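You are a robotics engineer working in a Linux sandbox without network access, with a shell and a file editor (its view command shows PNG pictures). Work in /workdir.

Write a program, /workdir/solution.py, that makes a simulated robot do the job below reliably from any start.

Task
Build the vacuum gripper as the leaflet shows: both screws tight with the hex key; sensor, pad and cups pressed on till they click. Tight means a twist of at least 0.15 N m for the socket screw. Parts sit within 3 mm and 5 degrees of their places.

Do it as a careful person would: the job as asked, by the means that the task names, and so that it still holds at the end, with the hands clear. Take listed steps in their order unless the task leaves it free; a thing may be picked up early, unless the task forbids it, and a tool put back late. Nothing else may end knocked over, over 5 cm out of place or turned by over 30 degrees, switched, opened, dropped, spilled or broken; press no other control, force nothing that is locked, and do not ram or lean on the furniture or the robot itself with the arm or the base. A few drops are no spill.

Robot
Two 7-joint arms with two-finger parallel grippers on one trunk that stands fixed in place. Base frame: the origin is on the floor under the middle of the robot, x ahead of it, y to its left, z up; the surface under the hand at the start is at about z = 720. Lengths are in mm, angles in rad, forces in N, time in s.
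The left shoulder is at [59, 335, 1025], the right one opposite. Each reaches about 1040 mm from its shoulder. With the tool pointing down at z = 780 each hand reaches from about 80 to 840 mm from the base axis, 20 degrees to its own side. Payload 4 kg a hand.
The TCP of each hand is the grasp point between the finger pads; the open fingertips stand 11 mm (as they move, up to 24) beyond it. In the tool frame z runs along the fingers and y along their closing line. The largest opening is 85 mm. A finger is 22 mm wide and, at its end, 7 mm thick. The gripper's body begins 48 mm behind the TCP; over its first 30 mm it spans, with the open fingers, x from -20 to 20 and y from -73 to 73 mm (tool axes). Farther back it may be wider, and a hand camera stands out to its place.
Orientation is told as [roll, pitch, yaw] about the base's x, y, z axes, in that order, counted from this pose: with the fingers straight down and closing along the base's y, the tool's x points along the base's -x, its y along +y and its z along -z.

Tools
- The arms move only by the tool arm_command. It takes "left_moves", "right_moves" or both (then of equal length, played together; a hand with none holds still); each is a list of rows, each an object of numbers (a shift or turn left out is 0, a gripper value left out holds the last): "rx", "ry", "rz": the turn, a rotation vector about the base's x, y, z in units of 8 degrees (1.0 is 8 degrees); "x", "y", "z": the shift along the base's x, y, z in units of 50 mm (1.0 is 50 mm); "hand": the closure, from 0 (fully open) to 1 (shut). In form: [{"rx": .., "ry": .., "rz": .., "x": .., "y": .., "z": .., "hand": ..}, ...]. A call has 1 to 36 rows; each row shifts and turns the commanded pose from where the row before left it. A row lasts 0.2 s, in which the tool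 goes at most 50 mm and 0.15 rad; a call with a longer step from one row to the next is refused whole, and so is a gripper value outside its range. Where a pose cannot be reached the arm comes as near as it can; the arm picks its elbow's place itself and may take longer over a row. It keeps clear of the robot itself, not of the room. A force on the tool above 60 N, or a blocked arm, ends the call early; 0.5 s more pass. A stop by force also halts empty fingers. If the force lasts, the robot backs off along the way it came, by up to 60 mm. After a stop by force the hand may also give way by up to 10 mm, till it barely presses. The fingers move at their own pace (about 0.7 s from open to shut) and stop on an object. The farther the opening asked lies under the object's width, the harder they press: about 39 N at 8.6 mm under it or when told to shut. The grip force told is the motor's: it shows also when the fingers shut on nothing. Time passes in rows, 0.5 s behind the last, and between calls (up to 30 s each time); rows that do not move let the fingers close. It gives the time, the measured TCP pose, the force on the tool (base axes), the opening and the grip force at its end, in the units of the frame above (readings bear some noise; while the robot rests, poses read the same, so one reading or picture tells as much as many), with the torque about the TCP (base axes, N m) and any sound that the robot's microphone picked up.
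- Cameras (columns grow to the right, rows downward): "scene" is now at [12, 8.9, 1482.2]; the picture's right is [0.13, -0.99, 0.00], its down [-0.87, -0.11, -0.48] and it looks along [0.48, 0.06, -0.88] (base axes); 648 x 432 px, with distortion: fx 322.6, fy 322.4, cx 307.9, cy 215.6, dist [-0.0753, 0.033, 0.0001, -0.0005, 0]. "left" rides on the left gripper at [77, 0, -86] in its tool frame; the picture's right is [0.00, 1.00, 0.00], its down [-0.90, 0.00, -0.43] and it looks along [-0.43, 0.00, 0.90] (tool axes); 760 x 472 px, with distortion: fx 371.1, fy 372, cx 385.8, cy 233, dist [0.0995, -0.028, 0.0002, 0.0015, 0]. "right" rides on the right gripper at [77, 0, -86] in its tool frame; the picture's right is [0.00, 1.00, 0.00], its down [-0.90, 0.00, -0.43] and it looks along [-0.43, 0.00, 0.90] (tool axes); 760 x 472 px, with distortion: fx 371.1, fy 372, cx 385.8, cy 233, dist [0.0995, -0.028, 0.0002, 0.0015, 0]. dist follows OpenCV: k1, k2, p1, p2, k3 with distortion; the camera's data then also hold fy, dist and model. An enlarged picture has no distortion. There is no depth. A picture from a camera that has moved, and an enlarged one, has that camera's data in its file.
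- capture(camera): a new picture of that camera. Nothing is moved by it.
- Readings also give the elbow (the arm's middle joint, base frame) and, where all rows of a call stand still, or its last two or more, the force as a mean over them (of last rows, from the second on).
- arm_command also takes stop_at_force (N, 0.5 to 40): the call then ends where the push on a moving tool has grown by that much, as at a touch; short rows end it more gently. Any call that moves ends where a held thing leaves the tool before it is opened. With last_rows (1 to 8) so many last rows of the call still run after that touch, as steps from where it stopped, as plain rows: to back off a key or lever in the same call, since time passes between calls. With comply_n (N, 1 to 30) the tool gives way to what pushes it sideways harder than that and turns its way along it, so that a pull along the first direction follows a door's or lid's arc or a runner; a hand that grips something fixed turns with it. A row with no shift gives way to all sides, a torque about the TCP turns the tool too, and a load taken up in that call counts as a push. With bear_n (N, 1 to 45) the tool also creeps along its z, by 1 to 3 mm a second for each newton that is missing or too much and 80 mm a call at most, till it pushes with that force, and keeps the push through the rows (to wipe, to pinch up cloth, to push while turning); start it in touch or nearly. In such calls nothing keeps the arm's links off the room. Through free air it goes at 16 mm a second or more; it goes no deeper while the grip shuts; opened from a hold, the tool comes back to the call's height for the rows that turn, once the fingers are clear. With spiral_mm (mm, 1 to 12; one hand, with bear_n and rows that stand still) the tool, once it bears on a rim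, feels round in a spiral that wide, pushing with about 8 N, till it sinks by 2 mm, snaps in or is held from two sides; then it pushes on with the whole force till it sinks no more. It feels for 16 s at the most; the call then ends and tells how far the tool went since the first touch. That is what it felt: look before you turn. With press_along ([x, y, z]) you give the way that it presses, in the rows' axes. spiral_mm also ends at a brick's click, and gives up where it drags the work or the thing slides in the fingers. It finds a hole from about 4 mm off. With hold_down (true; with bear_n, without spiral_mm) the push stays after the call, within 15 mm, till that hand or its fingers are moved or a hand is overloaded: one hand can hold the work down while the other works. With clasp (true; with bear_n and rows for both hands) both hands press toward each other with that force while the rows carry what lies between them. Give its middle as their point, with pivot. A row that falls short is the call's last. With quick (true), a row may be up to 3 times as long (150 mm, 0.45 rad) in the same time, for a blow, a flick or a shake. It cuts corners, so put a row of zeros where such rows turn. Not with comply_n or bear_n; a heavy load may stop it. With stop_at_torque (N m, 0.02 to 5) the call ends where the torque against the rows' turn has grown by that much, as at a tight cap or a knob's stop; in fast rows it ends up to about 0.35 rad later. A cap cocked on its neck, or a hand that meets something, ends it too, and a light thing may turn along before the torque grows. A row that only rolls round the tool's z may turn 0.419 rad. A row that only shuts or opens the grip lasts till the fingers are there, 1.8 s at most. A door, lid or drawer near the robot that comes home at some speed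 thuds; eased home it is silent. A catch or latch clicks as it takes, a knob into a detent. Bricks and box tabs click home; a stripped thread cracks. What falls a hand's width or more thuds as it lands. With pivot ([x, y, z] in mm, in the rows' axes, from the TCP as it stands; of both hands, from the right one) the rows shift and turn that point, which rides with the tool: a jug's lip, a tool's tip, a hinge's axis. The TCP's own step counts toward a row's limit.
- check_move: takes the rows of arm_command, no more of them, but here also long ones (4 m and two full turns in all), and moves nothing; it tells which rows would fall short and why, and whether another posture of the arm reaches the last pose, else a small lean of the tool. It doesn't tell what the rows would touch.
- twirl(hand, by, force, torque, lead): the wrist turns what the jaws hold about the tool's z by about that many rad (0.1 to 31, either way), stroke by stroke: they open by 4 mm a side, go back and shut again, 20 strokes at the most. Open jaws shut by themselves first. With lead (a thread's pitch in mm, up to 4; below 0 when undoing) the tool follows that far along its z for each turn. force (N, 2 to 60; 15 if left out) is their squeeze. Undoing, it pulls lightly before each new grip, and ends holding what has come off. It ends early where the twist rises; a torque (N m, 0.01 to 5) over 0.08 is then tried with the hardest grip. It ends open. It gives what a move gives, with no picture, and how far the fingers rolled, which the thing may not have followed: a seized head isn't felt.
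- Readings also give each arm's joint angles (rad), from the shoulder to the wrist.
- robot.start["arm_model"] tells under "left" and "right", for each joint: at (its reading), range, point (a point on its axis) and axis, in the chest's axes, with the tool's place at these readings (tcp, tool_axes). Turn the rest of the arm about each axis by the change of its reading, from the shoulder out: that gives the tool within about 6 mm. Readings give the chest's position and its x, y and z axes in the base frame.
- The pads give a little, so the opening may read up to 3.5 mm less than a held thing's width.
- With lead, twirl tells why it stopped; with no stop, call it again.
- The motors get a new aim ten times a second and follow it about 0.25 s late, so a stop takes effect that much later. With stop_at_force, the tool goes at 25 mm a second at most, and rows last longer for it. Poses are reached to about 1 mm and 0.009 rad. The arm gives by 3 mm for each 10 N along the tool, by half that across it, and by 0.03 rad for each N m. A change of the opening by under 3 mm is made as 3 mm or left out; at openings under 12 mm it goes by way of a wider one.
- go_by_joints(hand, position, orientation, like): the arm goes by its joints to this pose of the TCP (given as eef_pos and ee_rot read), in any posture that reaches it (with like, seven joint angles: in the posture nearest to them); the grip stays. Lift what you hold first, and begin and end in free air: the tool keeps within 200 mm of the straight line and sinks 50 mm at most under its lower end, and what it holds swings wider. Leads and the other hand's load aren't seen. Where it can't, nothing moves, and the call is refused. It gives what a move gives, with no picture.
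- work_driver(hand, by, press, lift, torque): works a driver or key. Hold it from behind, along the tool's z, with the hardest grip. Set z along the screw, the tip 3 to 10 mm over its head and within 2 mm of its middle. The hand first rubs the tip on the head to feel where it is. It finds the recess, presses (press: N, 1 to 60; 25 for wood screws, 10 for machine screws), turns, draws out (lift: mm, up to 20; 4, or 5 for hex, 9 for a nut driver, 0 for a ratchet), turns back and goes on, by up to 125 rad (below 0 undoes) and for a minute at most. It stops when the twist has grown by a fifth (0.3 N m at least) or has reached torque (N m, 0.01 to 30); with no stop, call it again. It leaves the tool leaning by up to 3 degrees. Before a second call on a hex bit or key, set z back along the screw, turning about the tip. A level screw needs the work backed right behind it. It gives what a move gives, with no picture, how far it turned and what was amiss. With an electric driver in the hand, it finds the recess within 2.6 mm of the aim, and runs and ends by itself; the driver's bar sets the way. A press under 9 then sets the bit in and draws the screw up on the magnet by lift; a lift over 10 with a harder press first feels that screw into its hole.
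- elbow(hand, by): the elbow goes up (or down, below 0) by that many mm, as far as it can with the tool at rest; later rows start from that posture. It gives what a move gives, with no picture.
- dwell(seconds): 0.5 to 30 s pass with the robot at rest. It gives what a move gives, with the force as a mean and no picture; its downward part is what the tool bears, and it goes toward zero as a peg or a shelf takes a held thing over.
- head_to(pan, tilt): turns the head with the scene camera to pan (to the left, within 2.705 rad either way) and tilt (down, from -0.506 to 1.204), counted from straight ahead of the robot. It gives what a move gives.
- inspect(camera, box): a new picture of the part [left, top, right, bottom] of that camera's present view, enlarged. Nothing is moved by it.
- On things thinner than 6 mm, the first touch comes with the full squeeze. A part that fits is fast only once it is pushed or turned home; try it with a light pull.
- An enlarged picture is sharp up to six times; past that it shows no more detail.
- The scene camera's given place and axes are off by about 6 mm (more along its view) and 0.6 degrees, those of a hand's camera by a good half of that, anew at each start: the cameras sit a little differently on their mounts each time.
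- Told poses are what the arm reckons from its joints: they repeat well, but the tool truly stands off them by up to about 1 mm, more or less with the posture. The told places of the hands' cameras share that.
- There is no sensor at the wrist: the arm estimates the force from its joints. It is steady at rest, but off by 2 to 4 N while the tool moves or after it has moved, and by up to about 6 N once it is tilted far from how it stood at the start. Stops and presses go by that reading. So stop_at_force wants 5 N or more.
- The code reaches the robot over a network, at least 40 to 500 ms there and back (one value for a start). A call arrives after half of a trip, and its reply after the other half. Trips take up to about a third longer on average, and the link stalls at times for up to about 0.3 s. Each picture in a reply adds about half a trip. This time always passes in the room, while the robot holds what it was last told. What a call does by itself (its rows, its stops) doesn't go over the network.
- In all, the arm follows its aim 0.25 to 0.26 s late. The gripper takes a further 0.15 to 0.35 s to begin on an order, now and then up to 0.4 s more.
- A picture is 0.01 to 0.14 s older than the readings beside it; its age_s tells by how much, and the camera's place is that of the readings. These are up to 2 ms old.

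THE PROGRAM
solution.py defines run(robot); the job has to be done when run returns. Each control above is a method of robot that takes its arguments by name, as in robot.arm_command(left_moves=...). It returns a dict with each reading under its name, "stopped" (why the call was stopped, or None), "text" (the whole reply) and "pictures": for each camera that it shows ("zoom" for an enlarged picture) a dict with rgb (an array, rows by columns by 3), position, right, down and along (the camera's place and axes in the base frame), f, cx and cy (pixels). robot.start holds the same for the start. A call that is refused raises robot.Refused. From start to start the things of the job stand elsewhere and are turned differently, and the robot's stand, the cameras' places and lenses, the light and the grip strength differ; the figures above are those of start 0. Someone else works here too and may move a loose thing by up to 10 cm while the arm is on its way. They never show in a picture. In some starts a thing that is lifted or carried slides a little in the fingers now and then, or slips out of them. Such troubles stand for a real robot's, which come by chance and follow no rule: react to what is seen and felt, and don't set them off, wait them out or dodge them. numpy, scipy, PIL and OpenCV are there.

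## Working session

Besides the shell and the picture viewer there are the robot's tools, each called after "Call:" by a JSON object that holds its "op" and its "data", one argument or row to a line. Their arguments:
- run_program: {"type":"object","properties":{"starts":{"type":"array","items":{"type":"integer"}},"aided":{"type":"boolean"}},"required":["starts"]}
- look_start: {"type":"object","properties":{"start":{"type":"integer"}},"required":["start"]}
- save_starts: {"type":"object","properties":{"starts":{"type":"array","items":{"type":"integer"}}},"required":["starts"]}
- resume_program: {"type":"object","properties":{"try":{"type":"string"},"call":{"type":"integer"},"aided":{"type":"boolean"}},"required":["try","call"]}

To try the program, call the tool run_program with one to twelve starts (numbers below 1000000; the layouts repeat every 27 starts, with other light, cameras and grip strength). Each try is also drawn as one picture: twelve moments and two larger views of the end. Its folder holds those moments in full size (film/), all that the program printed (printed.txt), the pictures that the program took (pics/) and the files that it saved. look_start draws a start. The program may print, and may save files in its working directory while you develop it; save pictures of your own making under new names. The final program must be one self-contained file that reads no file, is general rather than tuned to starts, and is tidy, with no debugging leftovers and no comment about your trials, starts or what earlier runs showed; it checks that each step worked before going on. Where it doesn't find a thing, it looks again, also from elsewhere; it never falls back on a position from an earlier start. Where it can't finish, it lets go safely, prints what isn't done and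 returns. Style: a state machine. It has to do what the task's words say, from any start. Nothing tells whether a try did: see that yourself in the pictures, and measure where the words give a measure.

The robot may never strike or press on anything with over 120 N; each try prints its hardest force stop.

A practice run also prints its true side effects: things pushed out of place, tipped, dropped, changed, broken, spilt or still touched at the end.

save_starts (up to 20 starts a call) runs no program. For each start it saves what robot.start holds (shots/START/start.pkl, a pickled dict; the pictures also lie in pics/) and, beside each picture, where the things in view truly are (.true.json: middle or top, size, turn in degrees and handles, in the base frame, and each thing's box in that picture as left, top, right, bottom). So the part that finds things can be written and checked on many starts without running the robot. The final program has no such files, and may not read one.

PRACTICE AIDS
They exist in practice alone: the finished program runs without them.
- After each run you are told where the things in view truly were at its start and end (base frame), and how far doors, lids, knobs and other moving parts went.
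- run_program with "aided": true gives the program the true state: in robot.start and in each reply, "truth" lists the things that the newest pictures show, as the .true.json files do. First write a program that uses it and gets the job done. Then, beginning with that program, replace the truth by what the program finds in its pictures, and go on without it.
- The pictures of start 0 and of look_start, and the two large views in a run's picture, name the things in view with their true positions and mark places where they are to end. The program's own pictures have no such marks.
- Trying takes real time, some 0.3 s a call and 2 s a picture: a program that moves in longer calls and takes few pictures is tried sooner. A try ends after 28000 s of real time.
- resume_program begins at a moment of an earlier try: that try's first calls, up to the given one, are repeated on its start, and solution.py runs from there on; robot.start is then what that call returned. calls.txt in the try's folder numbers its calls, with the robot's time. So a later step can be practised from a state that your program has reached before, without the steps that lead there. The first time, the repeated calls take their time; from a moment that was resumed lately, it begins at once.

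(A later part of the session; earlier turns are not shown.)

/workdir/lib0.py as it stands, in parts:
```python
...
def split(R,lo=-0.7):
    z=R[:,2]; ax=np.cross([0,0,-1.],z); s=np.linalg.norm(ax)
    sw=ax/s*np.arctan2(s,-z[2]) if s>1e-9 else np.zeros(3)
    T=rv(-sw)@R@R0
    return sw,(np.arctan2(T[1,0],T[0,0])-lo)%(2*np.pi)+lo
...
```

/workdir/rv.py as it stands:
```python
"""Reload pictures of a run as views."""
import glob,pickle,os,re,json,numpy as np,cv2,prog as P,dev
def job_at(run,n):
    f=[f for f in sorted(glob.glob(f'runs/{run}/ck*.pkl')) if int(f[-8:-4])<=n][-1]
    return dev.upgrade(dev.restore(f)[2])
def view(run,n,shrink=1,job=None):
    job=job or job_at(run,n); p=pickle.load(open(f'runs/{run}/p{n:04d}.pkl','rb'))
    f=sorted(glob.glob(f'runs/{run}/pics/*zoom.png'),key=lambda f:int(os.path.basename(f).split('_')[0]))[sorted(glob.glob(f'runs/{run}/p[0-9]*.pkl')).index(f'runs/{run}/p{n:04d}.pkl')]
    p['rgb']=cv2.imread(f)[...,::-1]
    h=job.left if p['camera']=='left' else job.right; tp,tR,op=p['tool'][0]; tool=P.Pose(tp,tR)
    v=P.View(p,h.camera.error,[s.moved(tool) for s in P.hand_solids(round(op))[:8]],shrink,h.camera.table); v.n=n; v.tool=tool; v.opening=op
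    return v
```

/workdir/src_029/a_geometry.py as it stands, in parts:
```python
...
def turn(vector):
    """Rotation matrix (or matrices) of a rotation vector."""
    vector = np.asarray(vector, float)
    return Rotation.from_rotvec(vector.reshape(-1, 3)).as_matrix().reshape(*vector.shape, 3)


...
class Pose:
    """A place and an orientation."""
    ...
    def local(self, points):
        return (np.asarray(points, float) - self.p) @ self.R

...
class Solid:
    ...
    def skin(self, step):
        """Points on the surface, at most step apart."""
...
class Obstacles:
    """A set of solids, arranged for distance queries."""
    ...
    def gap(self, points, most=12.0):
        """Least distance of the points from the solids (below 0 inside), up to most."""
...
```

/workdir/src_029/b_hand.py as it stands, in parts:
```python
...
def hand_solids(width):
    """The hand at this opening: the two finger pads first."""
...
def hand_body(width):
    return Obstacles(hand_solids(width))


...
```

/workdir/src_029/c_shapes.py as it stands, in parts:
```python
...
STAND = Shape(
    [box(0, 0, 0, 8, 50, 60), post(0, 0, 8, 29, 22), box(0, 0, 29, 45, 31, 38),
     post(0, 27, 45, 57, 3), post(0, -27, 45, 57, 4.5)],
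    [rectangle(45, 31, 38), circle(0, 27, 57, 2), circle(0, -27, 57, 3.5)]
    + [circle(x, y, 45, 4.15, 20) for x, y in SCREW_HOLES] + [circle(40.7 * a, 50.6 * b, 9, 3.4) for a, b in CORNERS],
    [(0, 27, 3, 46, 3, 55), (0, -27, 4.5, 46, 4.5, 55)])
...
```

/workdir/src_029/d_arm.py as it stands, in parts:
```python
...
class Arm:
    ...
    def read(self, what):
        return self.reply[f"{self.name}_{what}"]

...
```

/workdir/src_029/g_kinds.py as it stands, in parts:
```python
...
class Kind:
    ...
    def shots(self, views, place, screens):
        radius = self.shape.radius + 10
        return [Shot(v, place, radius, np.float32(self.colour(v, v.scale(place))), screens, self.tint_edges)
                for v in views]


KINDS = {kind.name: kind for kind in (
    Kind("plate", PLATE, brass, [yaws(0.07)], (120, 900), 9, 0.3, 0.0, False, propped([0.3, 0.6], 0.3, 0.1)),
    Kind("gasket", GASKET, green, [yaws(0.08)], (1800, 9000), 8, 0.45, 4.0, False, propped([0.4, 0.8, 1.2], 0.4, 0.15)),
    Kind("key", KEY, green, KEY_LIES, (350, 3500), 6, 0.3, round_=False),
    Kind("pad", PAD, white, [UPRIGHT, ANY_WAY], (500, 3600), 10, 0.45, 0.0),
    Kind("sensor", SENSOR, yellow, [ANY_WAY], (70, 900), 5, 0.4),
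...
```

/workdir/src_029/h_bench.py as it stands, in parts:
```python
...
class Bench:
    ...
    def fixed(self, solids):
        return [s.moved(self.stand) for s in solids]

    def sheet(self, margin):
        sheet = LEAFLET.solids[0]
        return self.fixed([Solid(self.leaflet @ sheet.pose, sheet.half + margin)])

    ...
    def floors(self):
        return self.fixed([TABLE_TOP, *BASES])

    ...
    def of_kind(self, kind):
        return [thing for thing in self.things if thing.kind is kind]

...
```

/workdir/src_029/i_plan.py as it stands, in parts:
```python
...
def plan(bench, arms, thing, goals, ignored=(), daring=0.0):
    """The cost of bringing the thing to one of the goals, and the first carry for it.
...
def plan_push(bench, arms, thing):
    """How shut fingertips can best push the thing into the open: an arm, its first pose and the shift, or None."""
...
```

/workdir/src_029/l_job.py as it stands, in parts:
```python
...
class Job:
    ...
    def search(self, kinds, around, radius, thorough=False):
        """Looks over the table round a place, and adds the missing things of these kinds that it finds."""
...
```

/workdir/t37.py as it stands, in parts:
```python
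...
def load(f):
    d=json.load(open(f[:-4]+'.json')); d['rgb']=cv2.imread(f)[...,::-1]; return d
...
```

```bash
cd /workdir && ./lg 029_start22 576 660 190 | grep -v -E "elbow|recover" | head -48; echo ....; ./lg 029_start18 1275 1370 190 | grep -v -E "elbow|recover|make_sure" | head -50
```

```text
 576 1083.3 set_width left 4.00 -> None op4.0 gf0.0 F[0. 0.8 0.3] 
 576 1083.3 PRINT insert: forced drop of screw
 577 1084.3 still_holds L -> False op4.0 gf0.1 
 578 1085.5 set_width left 22.00 -> None op22.0 gf0.0 F[-0.2 0.6 0.5] 
 579 1086.7 make_sure screw[757.3 8.5 732. ]
 585 1094.3 locate L screw [757.3 8.5 732. ] screw[757.3 8.5 732. ] -> <755.6 8.3 721.9 t41@-6 y0> err[ 1.4 -0.7 0.2] tilt41 cpu2.8
 585 1094.3 plan screw[667.1 -59.7 725.5] .. -> [inf None None] cpu1.9
 585 1094.3 plan screw[765.4 7.3 733.2] .. -> [inf None None] cpu1.9
 585 1094.3 unblock screw[667.1 -59.7 725.5] [[<615.3 -31.6 763.5 t0@0 y-0> 0.00] [<615.3 -31.6 767.0 t0@0 y-0> 0.88] [<615.3 -31.6 770.0 t0@0 y-0> 1.62]]
 585 1094.3 plan screw[667.1 -59.7 725.5] .. daring=0.40 -> [16.65 (right at <673.2 -73.2 723.0 t80@114 y24> tool <668.7 -63.2 748.4 t170@114 y24> w30.0 way1) (right at <353.3 36.6 723.8 t81
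 585 1094.3 pick 
 589 1112.1 refit screw 0.84 moved [-1.7 -1.4 0. ] turned3.0 err[ 0.4 -2.1 0.5] tilt81
 590 1114.6 feel right <667.2 -64.5 748.4 t170@117 y27> -> 0.09 at[666.7 -64.1 748.6] F[-1.3 -1.4 1. ] op36.7 
 591 1115.6 settle right <667.2 -64.5 748.4 t170@117 y27> 0.70 -> None off[-0.1 -0.4 0.3] 
 592 1117.4 . arm_command {} stopped in row 1 (right hand): the held thing left the tool; the commanded pose is now the measured one [668. -64.5 752.4] F [-1. 0.5 0.9]
 592 1117.4 set_width right 21.00 -> None op20.9 gf0.0 F[-1. 0.5 0.9] 
 594 1119.6 set_width right 37.00 -> None op36.7 gf0.1 F[-0.8 0.5 0.4] 
 595 1121.1 PRINT pick: the fingers did not get the screw
 595 1121.1 make_sure screw[667.1 -59.7 725.5]
 601 1126.8 locate R screw [667.1 -59.7 725.5] screw[667.1 -59.7 725.5] -> <674.6 -78.4 723.4 t81@116 y21> err[ 0.2 -1.1 0.8] tilt81 cpu1.3
 601 1126.8 plan screw[668.2 -65.1 725.8] .. -> [inf None None] cpu1.5
 601 1126.8 plan screw[765.4 7.3 733.2] .. -> [inf None None] cpu1.3
 601 1126.8 unblock screw[668.2 -65.1 725.8] [[<615.3 -31.6 763.5 t0@0 y-0> 0.00] [<615.3 -31.6 767.0 t0@0 y-0> 0.88] [<615.3 -31.6 770.0 t0@0 y-0> 1.62]]
 601 1126.8 plan screw[668.2 -65.1 725.8] .. daring=0.40 -> [18.73 (right at <674.6 -78.4 723.4 t81@116 y26> tool <673.9 -66.4 748.6 t171@116 y26> w30.0 way1) (right at <353.3 36.6 723.8 t81
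 601 1126.8 pick 
 604 1136.7 refit screw 0.78 moved [ 0.4 -0.1 -0. ] turned1.5 err[ 0.6 -1.1 0.7] tilt81
 605 1139.2 feel right <674.3 -66.3 748.6 t171@117 y27> -> 0.07 at[673.6 -66.6 748.7] F[-1.2 -0.2 1.8] op36.7 
 606 1140.2 settle right <674.3 -66.3 748.6 t171@117 y27> 0.70 -> None off[ 0.4 -0.2 -0. ] 
 607 1141.5 set_width right 21.00 -> None op20.9 gf0.1 F[-2.5 -0.9 5. ] 
 609 1144.2 set_width right 37.00 -> None op36.7 gf0.0 F[-2. -0.7 0. ] 
 610 1145.3 PRINT pick: the fingers did not get the screw
 610 1145.3 make_sure screw[668.2 -65.1 725.8]
 616 1152.5 locate R screw [668.2 -65.1 725.8] screw[668.2 -65.1 725.8] -> <678.0 -82.3 723.3 t81@119 y25> err[-0.2 -1.4 0.7] tilt81 cpu1.2
 616 1152.5 plan screw[670.8 -69.4 725.7] .. -> [inf None None] cpu1.4
 616 1152.5 plan screw[765.4 7.3 733.2] .. -> [inf None None] cpu1.2
 616 1152.5 unblock screw[670.8 -69.4 725.7] [[<615.3 -31.6 763.5 t0@0 y-0> 0.00] [<615.3 -31.6 767.0 t0@0 y-0> 0.88] [<615.3 -31.6 770.0 t0@0 y-0> 1.62]]
 616 1152.5 plan screw[670.8 -69.4 725.7] .. daring=0.40 -> [20.81 (right at <678.0 -82.3 723.3 t81@119 y29> tool <676.5 -70.4 748.6 t171@119 y29> w30.0 way1) (right at <353.3 36.6 723.8 t81
 616 1152.5 pick 
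 619 1162.0 refit screw 0.76 moved [ 0.5 0.2 -0.1] turned1.2 err[ 0.3 -1.2 0.6] tilt81
 620 1164.8 feel right <677.1 -70.2 748.5 t171@120 y30> -> -0.67 at[676.8 -70.4 747.8] F[-1.7 -1.1 1.5] op36.7 
 621 1165.7 settle right <677.1 -70.2 748.5 t171@120 y30> 0.70 -> None off[ 0. -0.1 -0.2] 
 622 1167.3 . arm_command {} stopped in row 1 (right hand): the held thing left the tool; the commanded pose is now the measured one [677.9 -70. 752.4] F [-2.4 0.1 0.6]
 622 1167.3 set_width right 21.00 -> None op20.3 gf0.1 F[-2.4 0.1 0.6] 
 624 1169.6 set_width right 37.00 -> None op36.4 gf0.0 F[-2.2 0. -0.2] 
 625 1171.1 PRINT pick: the fingers did not get the screw
 625 1171.1 make_sure screw[670.8 -69.4 725.7]
 631 1177.7 locate R screw [670.8 -69.4 725.7] screw[670.8 -69.4 725.7] -> <682.3 -86.3 723.3 t81@121 y26> err[-0.3 -1.6 0.6] tilt81 cpu1.3
 631 1177.7 plan screw[674.7 -73.6 725.6] .. -> [inf None None] cpu1.7
....
1279 2909.4 . dwell {'seconds': 0.5} heard: snap [ 469.6 -339.7 1101. ] F [-1.1 0.2 -0.3]
1280 2910.9 plan cup[737.1 -62. 729.4] .. -> [inf None None] cpu2.1
1280 2910.9 unblock cup[737.1 -62. 729.4] [[<545.2 -80.8 803.9 t0@142 y1> 0.00]]
1280 2910.9 plan cup[737.1 -62. 729.4] .. daring=0.40 -> [4.54 (left at <737.1 -62.0 720.0 t0@0 y177> tool <723.1 -61.3 751.6 t162@-3 y-3> w20 way1) (left at <545.2 -80.8 803.9 t0@142 y142> 
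1280 2910.9 pick 
1283 2918.1 refit cup 0.92 moved [-0.2 0.1 0.1] turned0.0 err[ 91.9 18.1 -83.5] tilt0
1284 2921.5 . arm_command {'stop_at_force': 6.0} stopped in row 9 (left hand): the force on the tool changed by as much as was asked; the commanded pose now lies on the row's line, as far al
1284 2921.5 feel left <722.9 -61.2 751.8 t162@-3 y-3> -> 7.84 at[720.6 -61. 759.3] F[ 1.8 -2.3 1.2] op27.0 
1285 2922.9 . arm_command {'stop_at_force': 6.0} stopped in row 2 (left hand): the force on the tool changed by as much as was asked; the commanded pose now lies on the row's line, as far al
1285 2922.9 feel left <722.9 -61.2 751.8 t162@-3 y-3> -> 7.52 at[721. -62. 759.1] F[-0.7 -0.4 0.6] op27.0 
1286 2924.6 PRINT pick: something is in the way of the fingers at the cup
1292 2933.9 locate L cup [737.1 -62. 729.4] cup[737.1 -62. 729.4] -> <737.2 -62.0 720.0 t0@-139 y0> err[ 92.2 18. -83.6] tilt0 
1292 2933.9 plan cup[737.2 -62. 729.4] .. -> [inf None None] cpu2.0
1292 2933.9 unblock cup[737.2 -62. 729.4] [[<545.2 -80.8 803.9 t0@142 y1> 0.00]]
1292 2933.9 plan cup[737.2 -62. 729.4] .. daring=0.40 -> [4.76 (right at <737.2 -62.0 720.0 t0@0 y176> tool <723.2 -61.1 751.6 t162@-4 y-4> w20 way1) (right at <545.2 -80.8 803.9 t0@142 y-12
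1292 2933.9 pick 
1296 2946.8 refit cup 0.93 moved [-1. -0.1 0.1] turned0.0 err[ 91.3 17.9 -83.5] tilt0
1297 2950.4 . arm_command {'stop_at_force': 6.0} stopped in row 10 (right hand): the force on the tool changed by as much as was asked; the commanded pose now lies on the row's line, as far 
1297 2950.4 feel right <722.3 -61.2 751.8 t162@-4 y-4> -> 7.22 at[720.8 -61. 758.9] F[-1.9 -1. 0.1] op27.0 
1298 2951.9 . arm_command {'stop_at_force': 6.0} stopped in row 2 (right hand): the force on the tool changed by as much as was asked; the commanded pose now lies on the row's line, as far a
1298 2951.9 feel right <722.3 -61.2 751.8 t162@-4 y-4> -> 7.63 at[720.9 -60.9 759.3] F[-1.7 -1.5 0.1] op27.0 
1299 2953.7 PRINT pick: something is in the way of the fingers at the cup
1305 2963.4 locate R cup [737.2 -62. 729.4] cup[737.2 -62. 729.4] -> <736.3 -62.4 720.0 t0@-48 y0> err[ 91.3 17.6 -83.6] tilt0 
1305 2963.4 plan cup[736.3 -62.4 729.4] .. -> [9.96 (left at <736.3 -62.4 720.0 t0@0 y177> tool <721.4 -61.6 754.5 t162@-3 y-3> w20 way1) (left at <545.2 -80.8 803.9 t0@142 y142> tool <533.3
1305 2963.4 pick 
1309 2976.2 refit cup 0.91 moved [0.7 0.2 0.2] turned0.0 err[ 92. 17.9 -83.5] tilt0
1310 2979.7 . arm_command {'stop_at_force': 6.0} stopped in row 9 (left hand): the force on the tool changed by as much as was asked; the commanded pose now lies on the row's line, as far al
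1310 2979.7 feel left <722.0 -61.3 754.7 t162@-3 y-3> -> 4.66 at[720.3 -61.4 759. ] F[ 1.6 -0.6 1.3] op29.3 
1311 2981.1 . arm_command {'stop_at_force': 6.0} stopped in row 1 (left hand): the force on the tool changed by as much as was asked; the commanded pose now lies on the row's line, as far al
1311 2981.1 feel left <722.0 -61.3 754.7 t162@-3 y-3> -> 4.74 at[721.4 -61.5 759.5] F[ 1.9 -1.3 0.1] op29.3 
1312 2982.8 PRINT pick: something is in the way of the fingers at the cup
1318 2992.2 locate L cup [736.3 -62.4 729.4] cup[736.3 -62.4 729.4] -> <737.2 -62.0 720.0 t0@-135 y0> err[ 92.2 18. -83.6] tilt0 
1318 2992.2 plan cup[737.2 -62. 729.4] .. -> [inf None None] cpu1.6
1318 2992.2 unblock cup[737.2 -62. 729.4] [[<545.2 -80.8 803.9 t0@142 y1> 0.00]]
1318 2992.2 plan cup[737.2 -62. 729.4] .. daring=0.40 -> [6.60 (right at <737.2 -62.0 720.0 t0@0 y180> tool <723.2 -61.9 751.6 t162@-0 y-0> w20 way1) (right at <545.2 -80.8 803.9 t0@142 y-12
1318 2992.2 pick 
1322 3006.0 refit cup 0.90 moved [-1.1 -0.4 0.1] turned0.0 err[ 91.1 17.6 -83.5] tilt0
1323 3009.4 . arm_command {'stop_at_force': 6.0} stopped in row 9 (right hand): the force on the tool changed by as much as was asked; the commanded pose now lies on the row's line, as far a
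1323 3009.4 feel right <722.1 -62.3 751.8 t162@-0 y-0> -> 7.27 at[720.5 -62.1 758.9] F[-0.6 -1.4 0.8] op27.4 
1324 3010.9 . arm_command {'stop_at_force': 6.0} stopped in row 2 (right hand): the force on the tool changed by as much as was asked; the commanded pose now lies on the row's line, as far a
1324 3010.9 feel right <722.1 -62.3 751.8 t162@-0 y-0> -> 8.04 at[720.3 -61.1 759.6] F[ 0. -1.4 1.4] op27.4 
1325 3012.6 PRINT pick: something is in the way of the fingers at the cup
1332 3024.6 locate R cup [737.2 -62. 729.4] cup[737.2 -62. 729.4] -> <736.1 -62.3 720.0 t0@-55 y0> err[ 91.1 17.7 -83.6] tilt0 
1332 3024.6 plan cup[736.1 -62.3 729.4] .. -> [inf None None] cpu1.9
1332 3024.6 unblock cup[736.1 -62.3 729.4] [[<545.2 -80.8 803.9 t0@142 y1> 0.00]]
1332 3024.6 plan cup[736.1 -62.3 729.4] .. daring=0.40 -> [7.88 (right at <736.1 -62.3 720.0 t0@0 y-160> tool <725.4 -66.2 755.1 t171@20 y20> w20 way1) (right at <545.2 -80.8 803.9 t0@142 y-
1332 3024.6 push 
1332 3024.6 plan_push [left right] cup[736.1 -62.3 729.4] -> [left <739.7 -73.0 761.8 t146@-90 y-140> [-23. 55.4 0. ]] cpu8.8
1332 3024.6 push L cup[736.1 -62.3 729.4] <739.7 -73.0 761.8 t146@-90 y-140> [-23. 55.4 0. ]
1335 3053.3 feel left <739.7 -73.0 761.8 t146@-90 y-140> -> -1.40 at[737.9 -72.4 759.9] F[ 3.6 -3.5 2.1] op0.0 
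```

```bash
cd /workdir && cat > t56.py <<'E'
import re, glob, numpy as np, prog as P, dev
from rv import *
names='padA padB linkA1 linkA2 linkA3 linkB1 linkB2 linkB3 camera bar body bracket wrist'.split()
for k in (1,8,11,15,16,18):
    run=f'029_start{k}'; L=open(f'runs/{run}/log.txt').read().split('\n')
    for i,l in enumerate(L):
        if 'PRINT pick: something is in the way' in l:
            f=next(x for x in L[i::-1] if ' feel ' in x); n=int(f.split()[0])
            m=re.search(r'<(\S+) (\S+) (\S+) t(\S+)@(\S+) y(\S+)> -> (\S+) at\[([^\]]*)\].* op(\S+)',f)
            job=job_at(run,n); b=job.bench
            pic=[x for x in sorted(glob.glob(f'runs/{run}/p[0-9]*.pkl')) if int(x[-8:-4])<n][-1]; R=pickle.load(open(pic,'rb'))['tool'][0][1]
            tool=P.Pose(np.array(m[8].split(),float),R); op=round(float(m[9]))
            near=min(b.things,key=lambda t:np.linalg.norm(t.middle-tool(P.UP*20)))
            groups={'leaflet':b.sheet(0),'floor':b.floors(),'fixed':b.fixed(P.STAND.solids+P.FITTINGS+[P.RACK,P.SOCKET])}
            groups.update({f'{t.kind.name}{j}':t.solids for j,t in enumerate(b.things) if t is not near})
            gaps=sorted((round(P.Obstacles(g).gap(tool(s.skin(3)),40),1),gn,sn) for gn,g in groups.items() for s,sn in zip(P.hand_solids(op),names))
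            print(k,n,near.kind.name,'short',m[7],f't{m[4]}@{m[5]} y{m[6]}',gaps[:3])
job=job_at('029_start22',470); t=min(job.bench.of_kind(P.KINDS['spring']),key=lambda t:np.linalg.norm(t.middle-(561,-12,735))); t.pose=P.Pose((568.4,-16.5,735),P.turn(P.UP*np.radians(152))@P.turn([0,np.pi/2,0])); print(t.middle)
for d in P.DARINGS: print(d,dev.fmt(list(P.plan(job.bench,job.arms,t,[],daring=d))))
print(dev.fmt(P.plan_push(job.bench,job.arms,t)))
E
python3 t56.py
```

```text
1 1683 collar short 17.32 t151@-15 y-15 [(11.7, 'collar7', 'body'), (12.1, 'plate1', 'body'), (14.5, 'leaflet', 'padB')]
8 1167 spring short 10.30 t180@0 y-7 [(6.0, 'plate17', 'linkB3'), (12.2, 'plate17', 'bar'), (12.6, 'floor', 'padA')]
8 1736 cup short 6.86 t162@9 y-26 [(8.6, 'floor', 'padA'), (8.9, 'cup7', 'body'), (13.8, 'leaflet', 'padB')]
8 1749 cup short 7.31 t162@8 y-26 [(9.0, 'floor', 'padA'), (9.5, 'cup7', 'body'), (14.1, 'leaflet', 'padB')]
8 1762 cup short 7.91 t162@8 y-26 [(9.2, 'cup7', 'body'), (9.3, 'floor', 'padA'), (14.5, 'leaflet', 'padB')]
11 720 key short 7.45 t136@-17 y164 [(9.3, 'floor', 'padA'), (11.1, 'floor', 'padB'), (16.2, 'fixed', 'padA')]
15 1118 collar short 24.96 t142@30 y30 [(6.4, 'plate15', 'body'), (6.9, 'collar4', 'body'), (14.2, 'spring12', 'body')]
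15 1465 cup short 7.04 t163@17 y-15 [(8.6, 'floor', 'padA'), (13.1, 'cup7', 'body'), (13.5, 'floor', 'padB')]
16 1108 collar short 10.61 t144@-69 y-69 [(0.2, 'collar7', 'linkA2'), (1.1, 'collar7', 'bar'), (3.0, 'spring12', 'bar')]
18 1285 cup short 7.52 t162@-3 y-3 [(5.0, 'cup12', 'body'), (13.0, 'floor', 'padA'), (13.0, 'floor', 'padB')]
18 1298 cup short 7.63 t162@-4 y-4 [(5.0, 'cup12', 'body'), (13.1, 'floor', 'padB'), (13.2, 'floor', 'padA')]
18 1311 cup short 4.74 t162@-3 y-3 [(5.6, 'cup12', 'body'), (13.3, 'leaflet', 'padB'), (13.4, 'floor', 'padA')]
18 1324 cup short 8.04 t162@-0 y-0 [(5.3, 'cup12', 'body'), (13.4, 'floor', 'padA'), (13.5, 'floor', 'padB')]
18 1351 cup short 9.76 t159@32 y-7 [(6.2, 'cup12', 'body'), (12.3, 'floor', 'padA'), (13.4, 'leaflet', 'padA')]
[561.3 -12.7 735. ]
0.0 [inf None None]
0.4 [inf None None]
1.0 [inf None None]
[left <550.7 -36.7 754.4 t146@-0 y-90> [ 0. 24.  0.]]
```

```bash
cd /workdir && cat > t57.py <<'E'
import re, glob, numpy as np, prog as P, dev, os
from rv import *
for run in sorted(glob.glob('runs/028_start*')+glob.glob('runs/029_start*')):
    run=os.path.basename(run); L=open(f'runs/{run}/log.txt').read().split('\n')
    for i,l in enumerate(L):
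        if 'PRINT pick: something is in the way' in l:
            f=next(x for x in L[i::-1] if ' feel ' in x); n=int(f.split()[0])
            m=re.search(r'<(\S+) (\S+) (\S+) t(\S+)@(\S+) y(\S+)> -> (\S+) at\[([^\]]*)\].* op(\S+)',f)
            job=job_at(run,n); b=job.bench
            pic=[x for x in sorted(glob.glob(f'runs/{run}/p[0-9]*.pkl')) if int(x[-8:-4])<n][-1]; R=pickle.load(open(pic,'rb'))['tool'][0][1]
            tool=P.Pose(np.array(m[8].split(),float),R); op=round(float(m[9]))
            near=min(b.things,key=lambda t:np.linalg.norm(t.middle-tool(P.UP*20)))
            pts=np.vstack([s.skin(2) for t in b.things if t is not near for s in t.solids]+[s.skin(2) for s in b.fixed(P.STAND.solids+[P.RACK])]); q=tool.local(pts); q=q[np.linalg.norm(q,axis=1)<220]
            if not len(q): continue
            H=P.hand_body(op); q=q[(abs(q-[30,0,-100])<[100,90,130]).all(1)]
            if not len(q): continue
            g=np.array([H.gap(x[None],40) for x in q[::3]]); o=np.argsort(g)
            best=[q[::3][o[0]]]
            for j in o[:600]:
                if g[j]<g[o[0]]+6 and all(np.linalg.norm(q[::3][j]-x)>14 for x in best): best.append(q[::3][j])
            print(run[2:3],run[9:],n,near.kind.name,'short',m[7],'op',op,'gap %.1f'%g.min(),*[x.round() for x in best[:3]])
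E
python3 t57.py
```

```text
8 10 1398 spring short 8.30 op 23 gap 2.0 [-12.  20.  25.] [ 17. -25.  -4.] [-13.  25.  11.]
8 21 1342 spring short 44.83 op 18 gap 16.1 [-53.  -5. -86.]
8 9 2411 spring short 6.76 op 18 gap 2.2 [13. 16. 24.] [ 11. -19.  14.] [14. 10.  9.]
9 1 1683 collar short 17.32 op 22 gap 11.9 [-49.  -6. -74.]
9 11 720 key short 7.45 op 80 gap 16.2 [-4. 50. 29.] [-22.  74. -17.]
9 15 1118 collar short 24.96 op 25 gap 6.7 [-44.  21. -76.]
9 15 1465 cup short 7.04 op 26 gap 14.7 [-52.   8. -82.]
9 16 1108 collar short 10.61 op 22 gap 0.0 [-10.  63. -66.] [-21.  65. -56.]
9 18 1285 cup short 7.52 op 27 gap 4.9 [-42.  22. -80.]
9 18 1298 cup short 7.63 op 27 gap 6.5 [-44.  22. -79.]
9 18 1311 cup short 4.74 op 29 gap 7.2 [-44.  20. -79.]
9 18 1324 cup short 8.04 op 27 gap 5.2 [-42.  20. -80.]
9 18 1351 cup short 9.76 op 28 gap 7.8 [-45.  20. -83.] [-50.  24. -69.]
9 8 1167 spring short 10.30 op 23 gap 6.2 [ 25. -11. -16.] [ 30.  -7. -53.] [ 30.  -7. -36.]
9 8 1736 cup short 6.86 op 26 gap 9.3 [-46.   4. -80.]
9 8 1749 cup short 7.31 op 26 gap 9.9 [-47.   4. -79.]
9 8 1762 cup short 7.91 op 26 gap 9.5 [-47.   4. -79.]
```

```bash
cd /workdir && python3 - <<'E'
import pickle, numpy as np, cv2, glob
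S=pickle.load(open('runs/006_start0/shots.pkl','rb'))
print(type(S),len(S))
for i,s in enumerate(S if isinstance(S,list) else S.values()):
    print(i,{k:(v.shape if hasattr(v,'shape') and v.size>9 else v) for k,v in s.items() if k in('name','tag','camera','f','rgb')} , list(s.keys()) if i==0 else '')
E
cat runs/006_start0/calls.txt | cut -c1-120 | head -60; ls runs/006_start0 runs/006_start0/pics | head -60
```

```text
<class 'list'> 33
0 {'f': 752.3, 'rgb': (473, 760, 3), 'tag': 'stand'} ['position', 'right', 'down', 'along', 'f', 'cx', 'cy', 'age_s', 'rgb', 'hand', 'tag', 'st']
1 {'f': 752.3, 'rgb': (473, 760, 3), 'tag': 'stand'} 
2 {'f': 752.3, 'rgb': (473, 760, 3), 'tag': 'stand'} 
3 {'f': 752.3, 'rgb': (473, 760, 3), 'tag': 'stand'} 
4 {'f': 752.3, 'rgb': (473, 760, 3), 'tag': 'stand'} 
5 {'f': 752.3, 'rgb': (473, 760, 3), 'tag': 'stand'} 
6 {'f': 752.3, 'rgb': (473, 760, 3), 'tag': 'stand'} 
7 {'f': 676.3, 'rgb': (473, 760, 3), 'tag': 'rack'} 
8 {'f': 676.3, 'rgb': (473, 760, 3), 'tag': 'rack'} 
9 {'f': 676.3, 'rgb': (473, 760, 3), 'tag': 'rack'} 
10 {'f': 494.6, 'rgb': (473, 760, 3), 'tag': 'rtray'} 
11 {'f': 494.6, 'rgb': (473, 760, 3), 'tag': 'rtray'} 
12 {'f': 494.6, 'rgb': (473, 760, 3), 'tag': 'rtray'} 
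13 {'f': 371.1, 'rgb': (472, 760, 3), 'tag': 'hand'} 
14 {'f': 371.1, 'rgb': (472, 760, 3), 'tag': 'own'} 
15 {'f': 371.1, 'rgb': (472, 760, 3), 'tag': 'hand'} 
16 {'f': 371.1, 'rgb': (472, 760, 3), 'tag': 'own'} 
17 {'f': 371.1, 'rgb': (472, 760, 3), 'tag': 'hand'} 
18 {'f': 371.1, 'rgb': (472, 760, 3), 'tag': 'own'} 
19 {'f': 371.1, 'rgb': (472, 760, 3), 'tag': 'hand'} 
20 {'f': 371.1, 'rgb': (472, 760, 3), 'tag': 'own'} 
21 {'f': 371.1, 'rgb': (472, 760, 3), 'tag': 'hand'} 
22 {'f': 371.1, 'rgb': (472, 760, 3), 'tag': 'hand'} 
23 {'f': 371.1, 'rgb': (472, 760, 3), 'tag': 'hand'} 
24 {'f': 371.1, 'rgb': (472, 760, 3), 'tag': 'hand'} 
25 {'f': 458.3, 'rgb': (473, 760, 3), 'tag': 'ltray'} 
26 {'f': 458.3, 'rgb': (473, 760, 3), 'tag': 'ltray'} 
27 {'f': 2226.8, 'rgb': (473, 760, 3), 'tag': 'spring'} 
28 {'f': 2226.8, 'rgb': (473, 760, 3), 'tag': 'spring'} 
29 {'f': 2226.8, 'rgb': (473, 760, 3), 'tag': 'spring'} 
30 {'f': 1494.0, 'rgb': (473, 760, 3), 'tag': 'pad'} 
31 {'f': 2226.8, 'rgb': (473, 760, 3), 'tag': 'cup'} 
32 {'f': 1854.2, 'rgb': (473, 760, 3), 'tag': 'sensor'} 
1 1.6 s arm_command
2 4.3 s arm_command
3 4.5 s inspect
4 6.4 s arm_command
5 6.6 s inspect
6 10.3 s arm_command
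7 10.5 s inspect
8 14.2 s arm_command
9 14.4 s inspect
10 16.4 s arm_command
11 16.5 s inspect
12 20.3 s arm_command
13 20.4 s inspect
14 22.2 s arm_command
15 22.3 s inspect
16 25.5 s arm_command
17 25.6 s inspect
18 29.4 s arm_command
19 29.6 s inspect
20 33.3 s arm_command
21 33.5 s inspect
22 35.6 s arm_command
23 35.8 s inspect
24 39.5 s arm_command
25 39.6 s inspect
26 45.8 s arm_command
27 46.0 s inspect
28 49.3 s arm_command
29 53.0 s arm_command
30 55.6 s arm_command
31 56.7 s arm_command
32 56.8 s capture
33 57.1 s capture
34 58.9 s arm_command
35 59.0 s capture
36 59.2 s capture
37 60.8 s arm_command
38 61.0 s capture
39 61.2 s capture
40 62.9 s arm_command
41 63.1 s capture
42 63.4 s capture
43 67.1 s arm_command
44 69.1 s arm_command
45 69.3 s capture
46 71.2 s arm_command
47 71.4 s capture
48 72.9 s arm_command
49 73.1 s capture
50 74.6 s arm_command
51 74.8 s capture
52 78.1 s arm_command
53 80.0 s arm_command
54 82.0 s arm_command
55 82.2 s inspect
56 86.0 s arm_command
57 86.1 s inspect
58 92.2 s arm_command
59 92.3 s inspect
60 94.5 s arm_command
runs/006_start0:
calls.txt
film
film.png
pics
printed.txt
shots.pkl
solution.py

runs/006_start0/pics:
000_left.json
000_left.png
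000_right.json
000_right.png
000_scene.json
000_scene.png
003_zoom.json
003_zoom.png
006_zoom.json
006_zoom.png
008_zoom.json
008_zoom.png
011_zoom.json
011_zoom.png
013_zoom.json
013_zoom.png
016_zoom.json
016_zoom.png
018_zoom.json
018_zoom.png
021_zoom.json
021_zoom.png
023_zoom.json
023_zoom.png
026_zoom.json
026_zoom.png
028_zoom.json
028_zoom.png
031_zoom.json
031_zoom.png
034_zoom.json
034_zoom.png
040_right.json
040_right.png
041_left.json
041_left.png
044_right.json
044_right.png
045_left.json
045_left.png
047_right.json
047_right.png
048_left.json
048_left.png
050_right.json
050_right.png
051_left.json
051_left.png
055_right.json
055_right.png
```

```bash
cd /workdir && cmp solution.py solution_027.py && echo same && wc -l src/*.py solution.py && ls
```

```text
same
   169 src/a_geometry.py
    59 src/b_hand.py
   140 src/c_shapes.py
   189 src/d_arm.py
   116 src/e_view.py
   154 src/f_fit.py
   156 src/g_kinds.py
   162 src/h_bench.py
   347 src/i_plan.py
    52 src/j_seats.py
   462 src/k_hand.py
   371 src/l_job.py
  2337 solution.py
  4714 total
KEEP
__pycache__
cal.pkl
cal0.pkl
dat.py
dev.py
exp_025.py
exp_028.py
exp_029.py
exp_body.py
exp_cup.py
exp_rel.py
gather.py
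last.sh
layout_rough.pkl
leaf.pkl
lg
lib0.py
m1.py
m2.py
m3.py
meas.py
mkb.py
mock.py
mont.py
pics
prog.py
ref.pkl
rp.py
runs
rv.py
shots
solution.py
solution_024.py
solution_027.py
src
src_016
src_018
src_021
src_022
src_023
src_024
src_027
src_029
start0
stress.py
sub.py
t1.py
t10.py
t11.py
t12.py
t13.py
t14.pkl
t14.py
t15.py
t16.py
t17.py
t18.py
t19.py
t2.py
t20.py
t21.py
t22.py
t23.py
t24.py
t25.py
t26.py
t27.py
t28.py
t29.py
t3.py
t30.py
t31.py
t32.py
t33.py
t34.py
t35.py
t36.py
t37.py
t38.py
t39.py
t4.py
t40.py
t41.py
t42.py
t43.py
t44.py
t45.py
t46.py
t47.py
t48.py
t49.py
t5.py
t50.py
t51.py
t52.py
t53.py
t54.py
t55.py
t56.py
t57.py
t6.py
t7.py
t8.py
t9.py
things.pkl
v
wrapper.py
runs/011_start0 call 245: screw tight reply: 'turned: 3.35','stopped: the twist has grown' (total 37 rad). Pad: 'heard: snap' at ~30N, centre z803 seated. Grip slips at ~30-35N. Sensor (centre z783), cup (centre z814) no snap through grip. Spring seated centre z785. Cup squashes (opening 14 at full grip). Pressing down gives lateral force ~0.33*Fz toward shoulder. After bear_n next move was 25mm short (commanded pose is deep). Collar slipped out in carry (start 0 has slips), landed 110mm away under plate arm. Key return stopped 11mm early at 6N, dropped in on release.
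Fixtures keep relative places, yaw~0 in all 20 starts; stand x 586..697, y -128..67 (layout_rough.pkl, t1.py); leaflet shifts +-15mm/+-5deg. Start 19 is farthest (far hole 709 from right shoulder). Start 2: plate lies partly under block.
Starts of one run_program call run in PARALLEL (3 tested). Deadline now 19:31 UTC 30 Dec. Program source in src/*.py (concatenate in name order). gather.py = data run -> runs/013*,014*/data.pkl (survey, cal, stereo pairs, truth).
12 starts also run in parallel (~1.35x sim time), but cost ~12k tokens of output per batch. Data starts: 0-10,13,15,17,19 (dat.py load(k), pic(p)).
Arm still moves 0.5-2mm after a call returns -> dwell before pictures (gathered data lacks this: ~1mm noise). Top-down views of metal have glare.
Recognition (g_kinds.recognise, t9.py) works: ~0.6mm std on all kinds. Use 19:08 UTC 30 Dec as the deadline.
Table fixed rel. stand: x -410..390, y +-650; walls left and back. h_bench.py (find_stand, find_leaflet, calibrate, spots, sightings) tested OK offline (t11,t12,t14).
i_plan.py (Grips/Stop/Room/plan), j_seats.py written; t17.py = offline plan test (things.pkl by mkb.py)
dev.py (trace->log.txt, o*.jpg overlays, ck*.pkl checkpoints for resume; touch KEEP to save raw pictures) + prog.py (execs src); solution.py = thin wrapper while developing
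```

```bash
cd /workdir && cat src/b_hand.py && grep -n "will_be_shut_in" -A32 src/l_job.py | head -120
```

```text
# ---------------------------------------------------------------------------------------------
# The hand, in its tool frame
# ---------------------------------------------------------------------------------------------

STROKE = 85.0


def fingertip(width):
    """How far the fingertips stand beyond the TCP at this opening."""
    return np.sqrt(57.15 ** 2 - (width / 2 - 5.7) ** 2) - 32.7


def link(a, b, half_x, half_thick):
    """A bar of the finger linkage between two points (y, z)."""
    a, b = np.array([0, *a]), np.array([0, *b])
    R = turn([np.arctan2(a[1] - b[1], b[2] - a[2]), 0, 0])
    return Solid(Pose((a + b) / 2, R), (half_x, half_thick, np.linalg.norm(b - a) / 2))


@lru_cache(None)
def hand_solids(width):
    """The hand at this opening: the two finger pads first."""
    h, e, shut = width / 2, fingertip(width), 1 - width / STROKE
    crank = (62 - 7 * shut, -87 + 24 * shut)
    solids = [box(0, s * (h + 3.5), e - 37, e, 11, 3.5) for s in (1, -1)]
    for s in (1, -1):
        solids += [link((s * (h + 5), e - 24), (s * (h + 25), e - 51), 12, 5),
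                   link((s * (h + 22), e - 47), (s * crank[0], crank[1]), 13, 7),
                   link((s * (h + 9), e - 40), (s * 13, -77), 19.5, 6)]
    camera = Solid(Pose((82, 0, -97), turn([0, -0.445, 0])), (22, 22, 13))
    return solids + [camera, box(0, 0, -90, -60, 20, 62), box(0, 0, -150, -72, 37, 43),
                     box(52, 0, -185, -120, 42, 52), post(0, 0, -330, -150, 48)]


@lru_cache(None)
def hand_skin(width):
    """Points on the hand's surface, in three groups: finger pads, linkage, body."""
    solids = hand_solids(width)
    return [np.vstack([s.skin(step) for s in group])
            for group, step in ((solids[:2], 4.5), (solids[2:8], 9), (solids[8:], 22))]


@lru_cache(None)
def hand_body(width):
    return Obstacles(hand_solids(width))


def clearance(obstacles, tool, width, most=12.0):
    """The hand's distance from the obstacles at this tool pose and opening, up to most."""
    width = min(int(round(width)), int(STROKE))
    for points in hand_skin(width):
        most = obstacles.gap(tool(points), most)
        if most < -1:
            return most
    corners = tool.local(obstacles.corners)
    corners = corners[(abs(corners - [30, 0, -150]) < np.array([80, 75, 180]) + most).all(1)]
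    return hand_body(width).gap(corners, most) if len(corners) else most


136:    def will_be_shut_in(self, thing):
137-        """Whether the thing will be much harder to take up once the steps before its own are done."""
138-        if np.linalg.norm(thing.middle - self.bench.stand.p) > 150 or thing.kind is KEY_SEAT.kind:
139-            return False
140-        earlier = list(itertools.takewhile(lambda seat: seat.kind is not thing.kind, SEATS))
141-        later = Bench(self.bench.stand, self.bench.leaflet)
142-        later.things = [other for other in self.bench.things if all(other.kind is not seat.kind for seat in earlier)]
143-        now = plan(later, self.arms, thing, [])[0]
144-        later.things += [Thing(seat.kind, seat.pose(self.right.plate)) for seat in earlier]
145-        return plan(later, self.arms, thing, [])[0] > now + 2.5
146-
147-    def start_afresh(self):
148-        """Forgets the tries at a step once the job has got further than ever before."""
149-        if len(self.done) + len(self.tight) > self.headway:
150-            self.headway = len(self.done) + len(self.tight)
151-            self.troubles = self.rounds = self.searches = self.presses = 0
152-            for arm in self.arms:
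153-                arm.sounds, arm.tried = "", []
154-
155-    # The states
156-
157-    def find_bench(self):
158-        for hand in self.hands:
159-            hand.park()
160-        self.left.arm.rest()
161-        height, width = self.robot.start["pictures"]["scene"]["rgb"].shape[:2]
162-        view = View(self.robot.inspect(camera="scene", box=[0, 0, width, height])["pictures"]["zoom"])
163-        stand = find_stand(view)
164-        leaflet, share = find_leaflet(view, stand)
165-        if share < 0.5:
166-            raise Trouble("the bench is not recognised")
167-        self.bench = self.left.bench = self.right.bench = Bench(stand, leaflet)
168-        self.bench.things.append(Thing(KEY_SEAT.kind, stand @ KEY_HOME, sure=False))
--
202:                if not thing.seat and thing.kind is not PLATE_SEAT.kind and self.will_be_shut_in(thing):
203-                    return self.errand([thing], [])
204-        things = [thing for thing in bench.of_kind(self.seat.kind) if not thing.seat]
205-        if not things:
206-            return self.look_again
207-        place = self.seat.pose(self.right.plate).p
208-        things.sort(key=lambda thing: np.linalg.norm(thing.middle - place))
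209-        if self.seat is not KEY_SEAT and self.seat.has(things[0].pose, self.right.plate) and self.presses < 3:
210-            self.thing, self.hand = things[0], self.hand_for(place)
211-            return self.check
212-        if np.linalg.norm(things[0].middle - place) < 30:
213-            things = things[:1]
214-        return self.errand(things, self.seat.goals(self.right.plate))
215-
216-    def look_again(self):
217-        """Looks at the seat, then searches the whole table from ever other sides.
218-
219-        In between, the other loose things are looked at again: the lost one may have knocked one from its place.
220-        """
221-        self.searches += 1
222-        if self.searches > 6:
223-            print(f"no {self.seat.kind.name} is found")
224-            return self.finish
225-        if self.searches == 1:
226-            self.bench.things.append(Thing(self.seat.kind, self.seat.pose(self.right.plate), sure=False))
227-        elif self.searches == 3:
228-            for thing in self.bench.things:
229-                thing.sure = bool(thing.seat)
230-        else:
231-            self.search([self.seat.kind], self.bench.stand.p, np.inf, thorough=self.searches > 2)
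232-        return self.choose
233-
234-    def pick(self):
```

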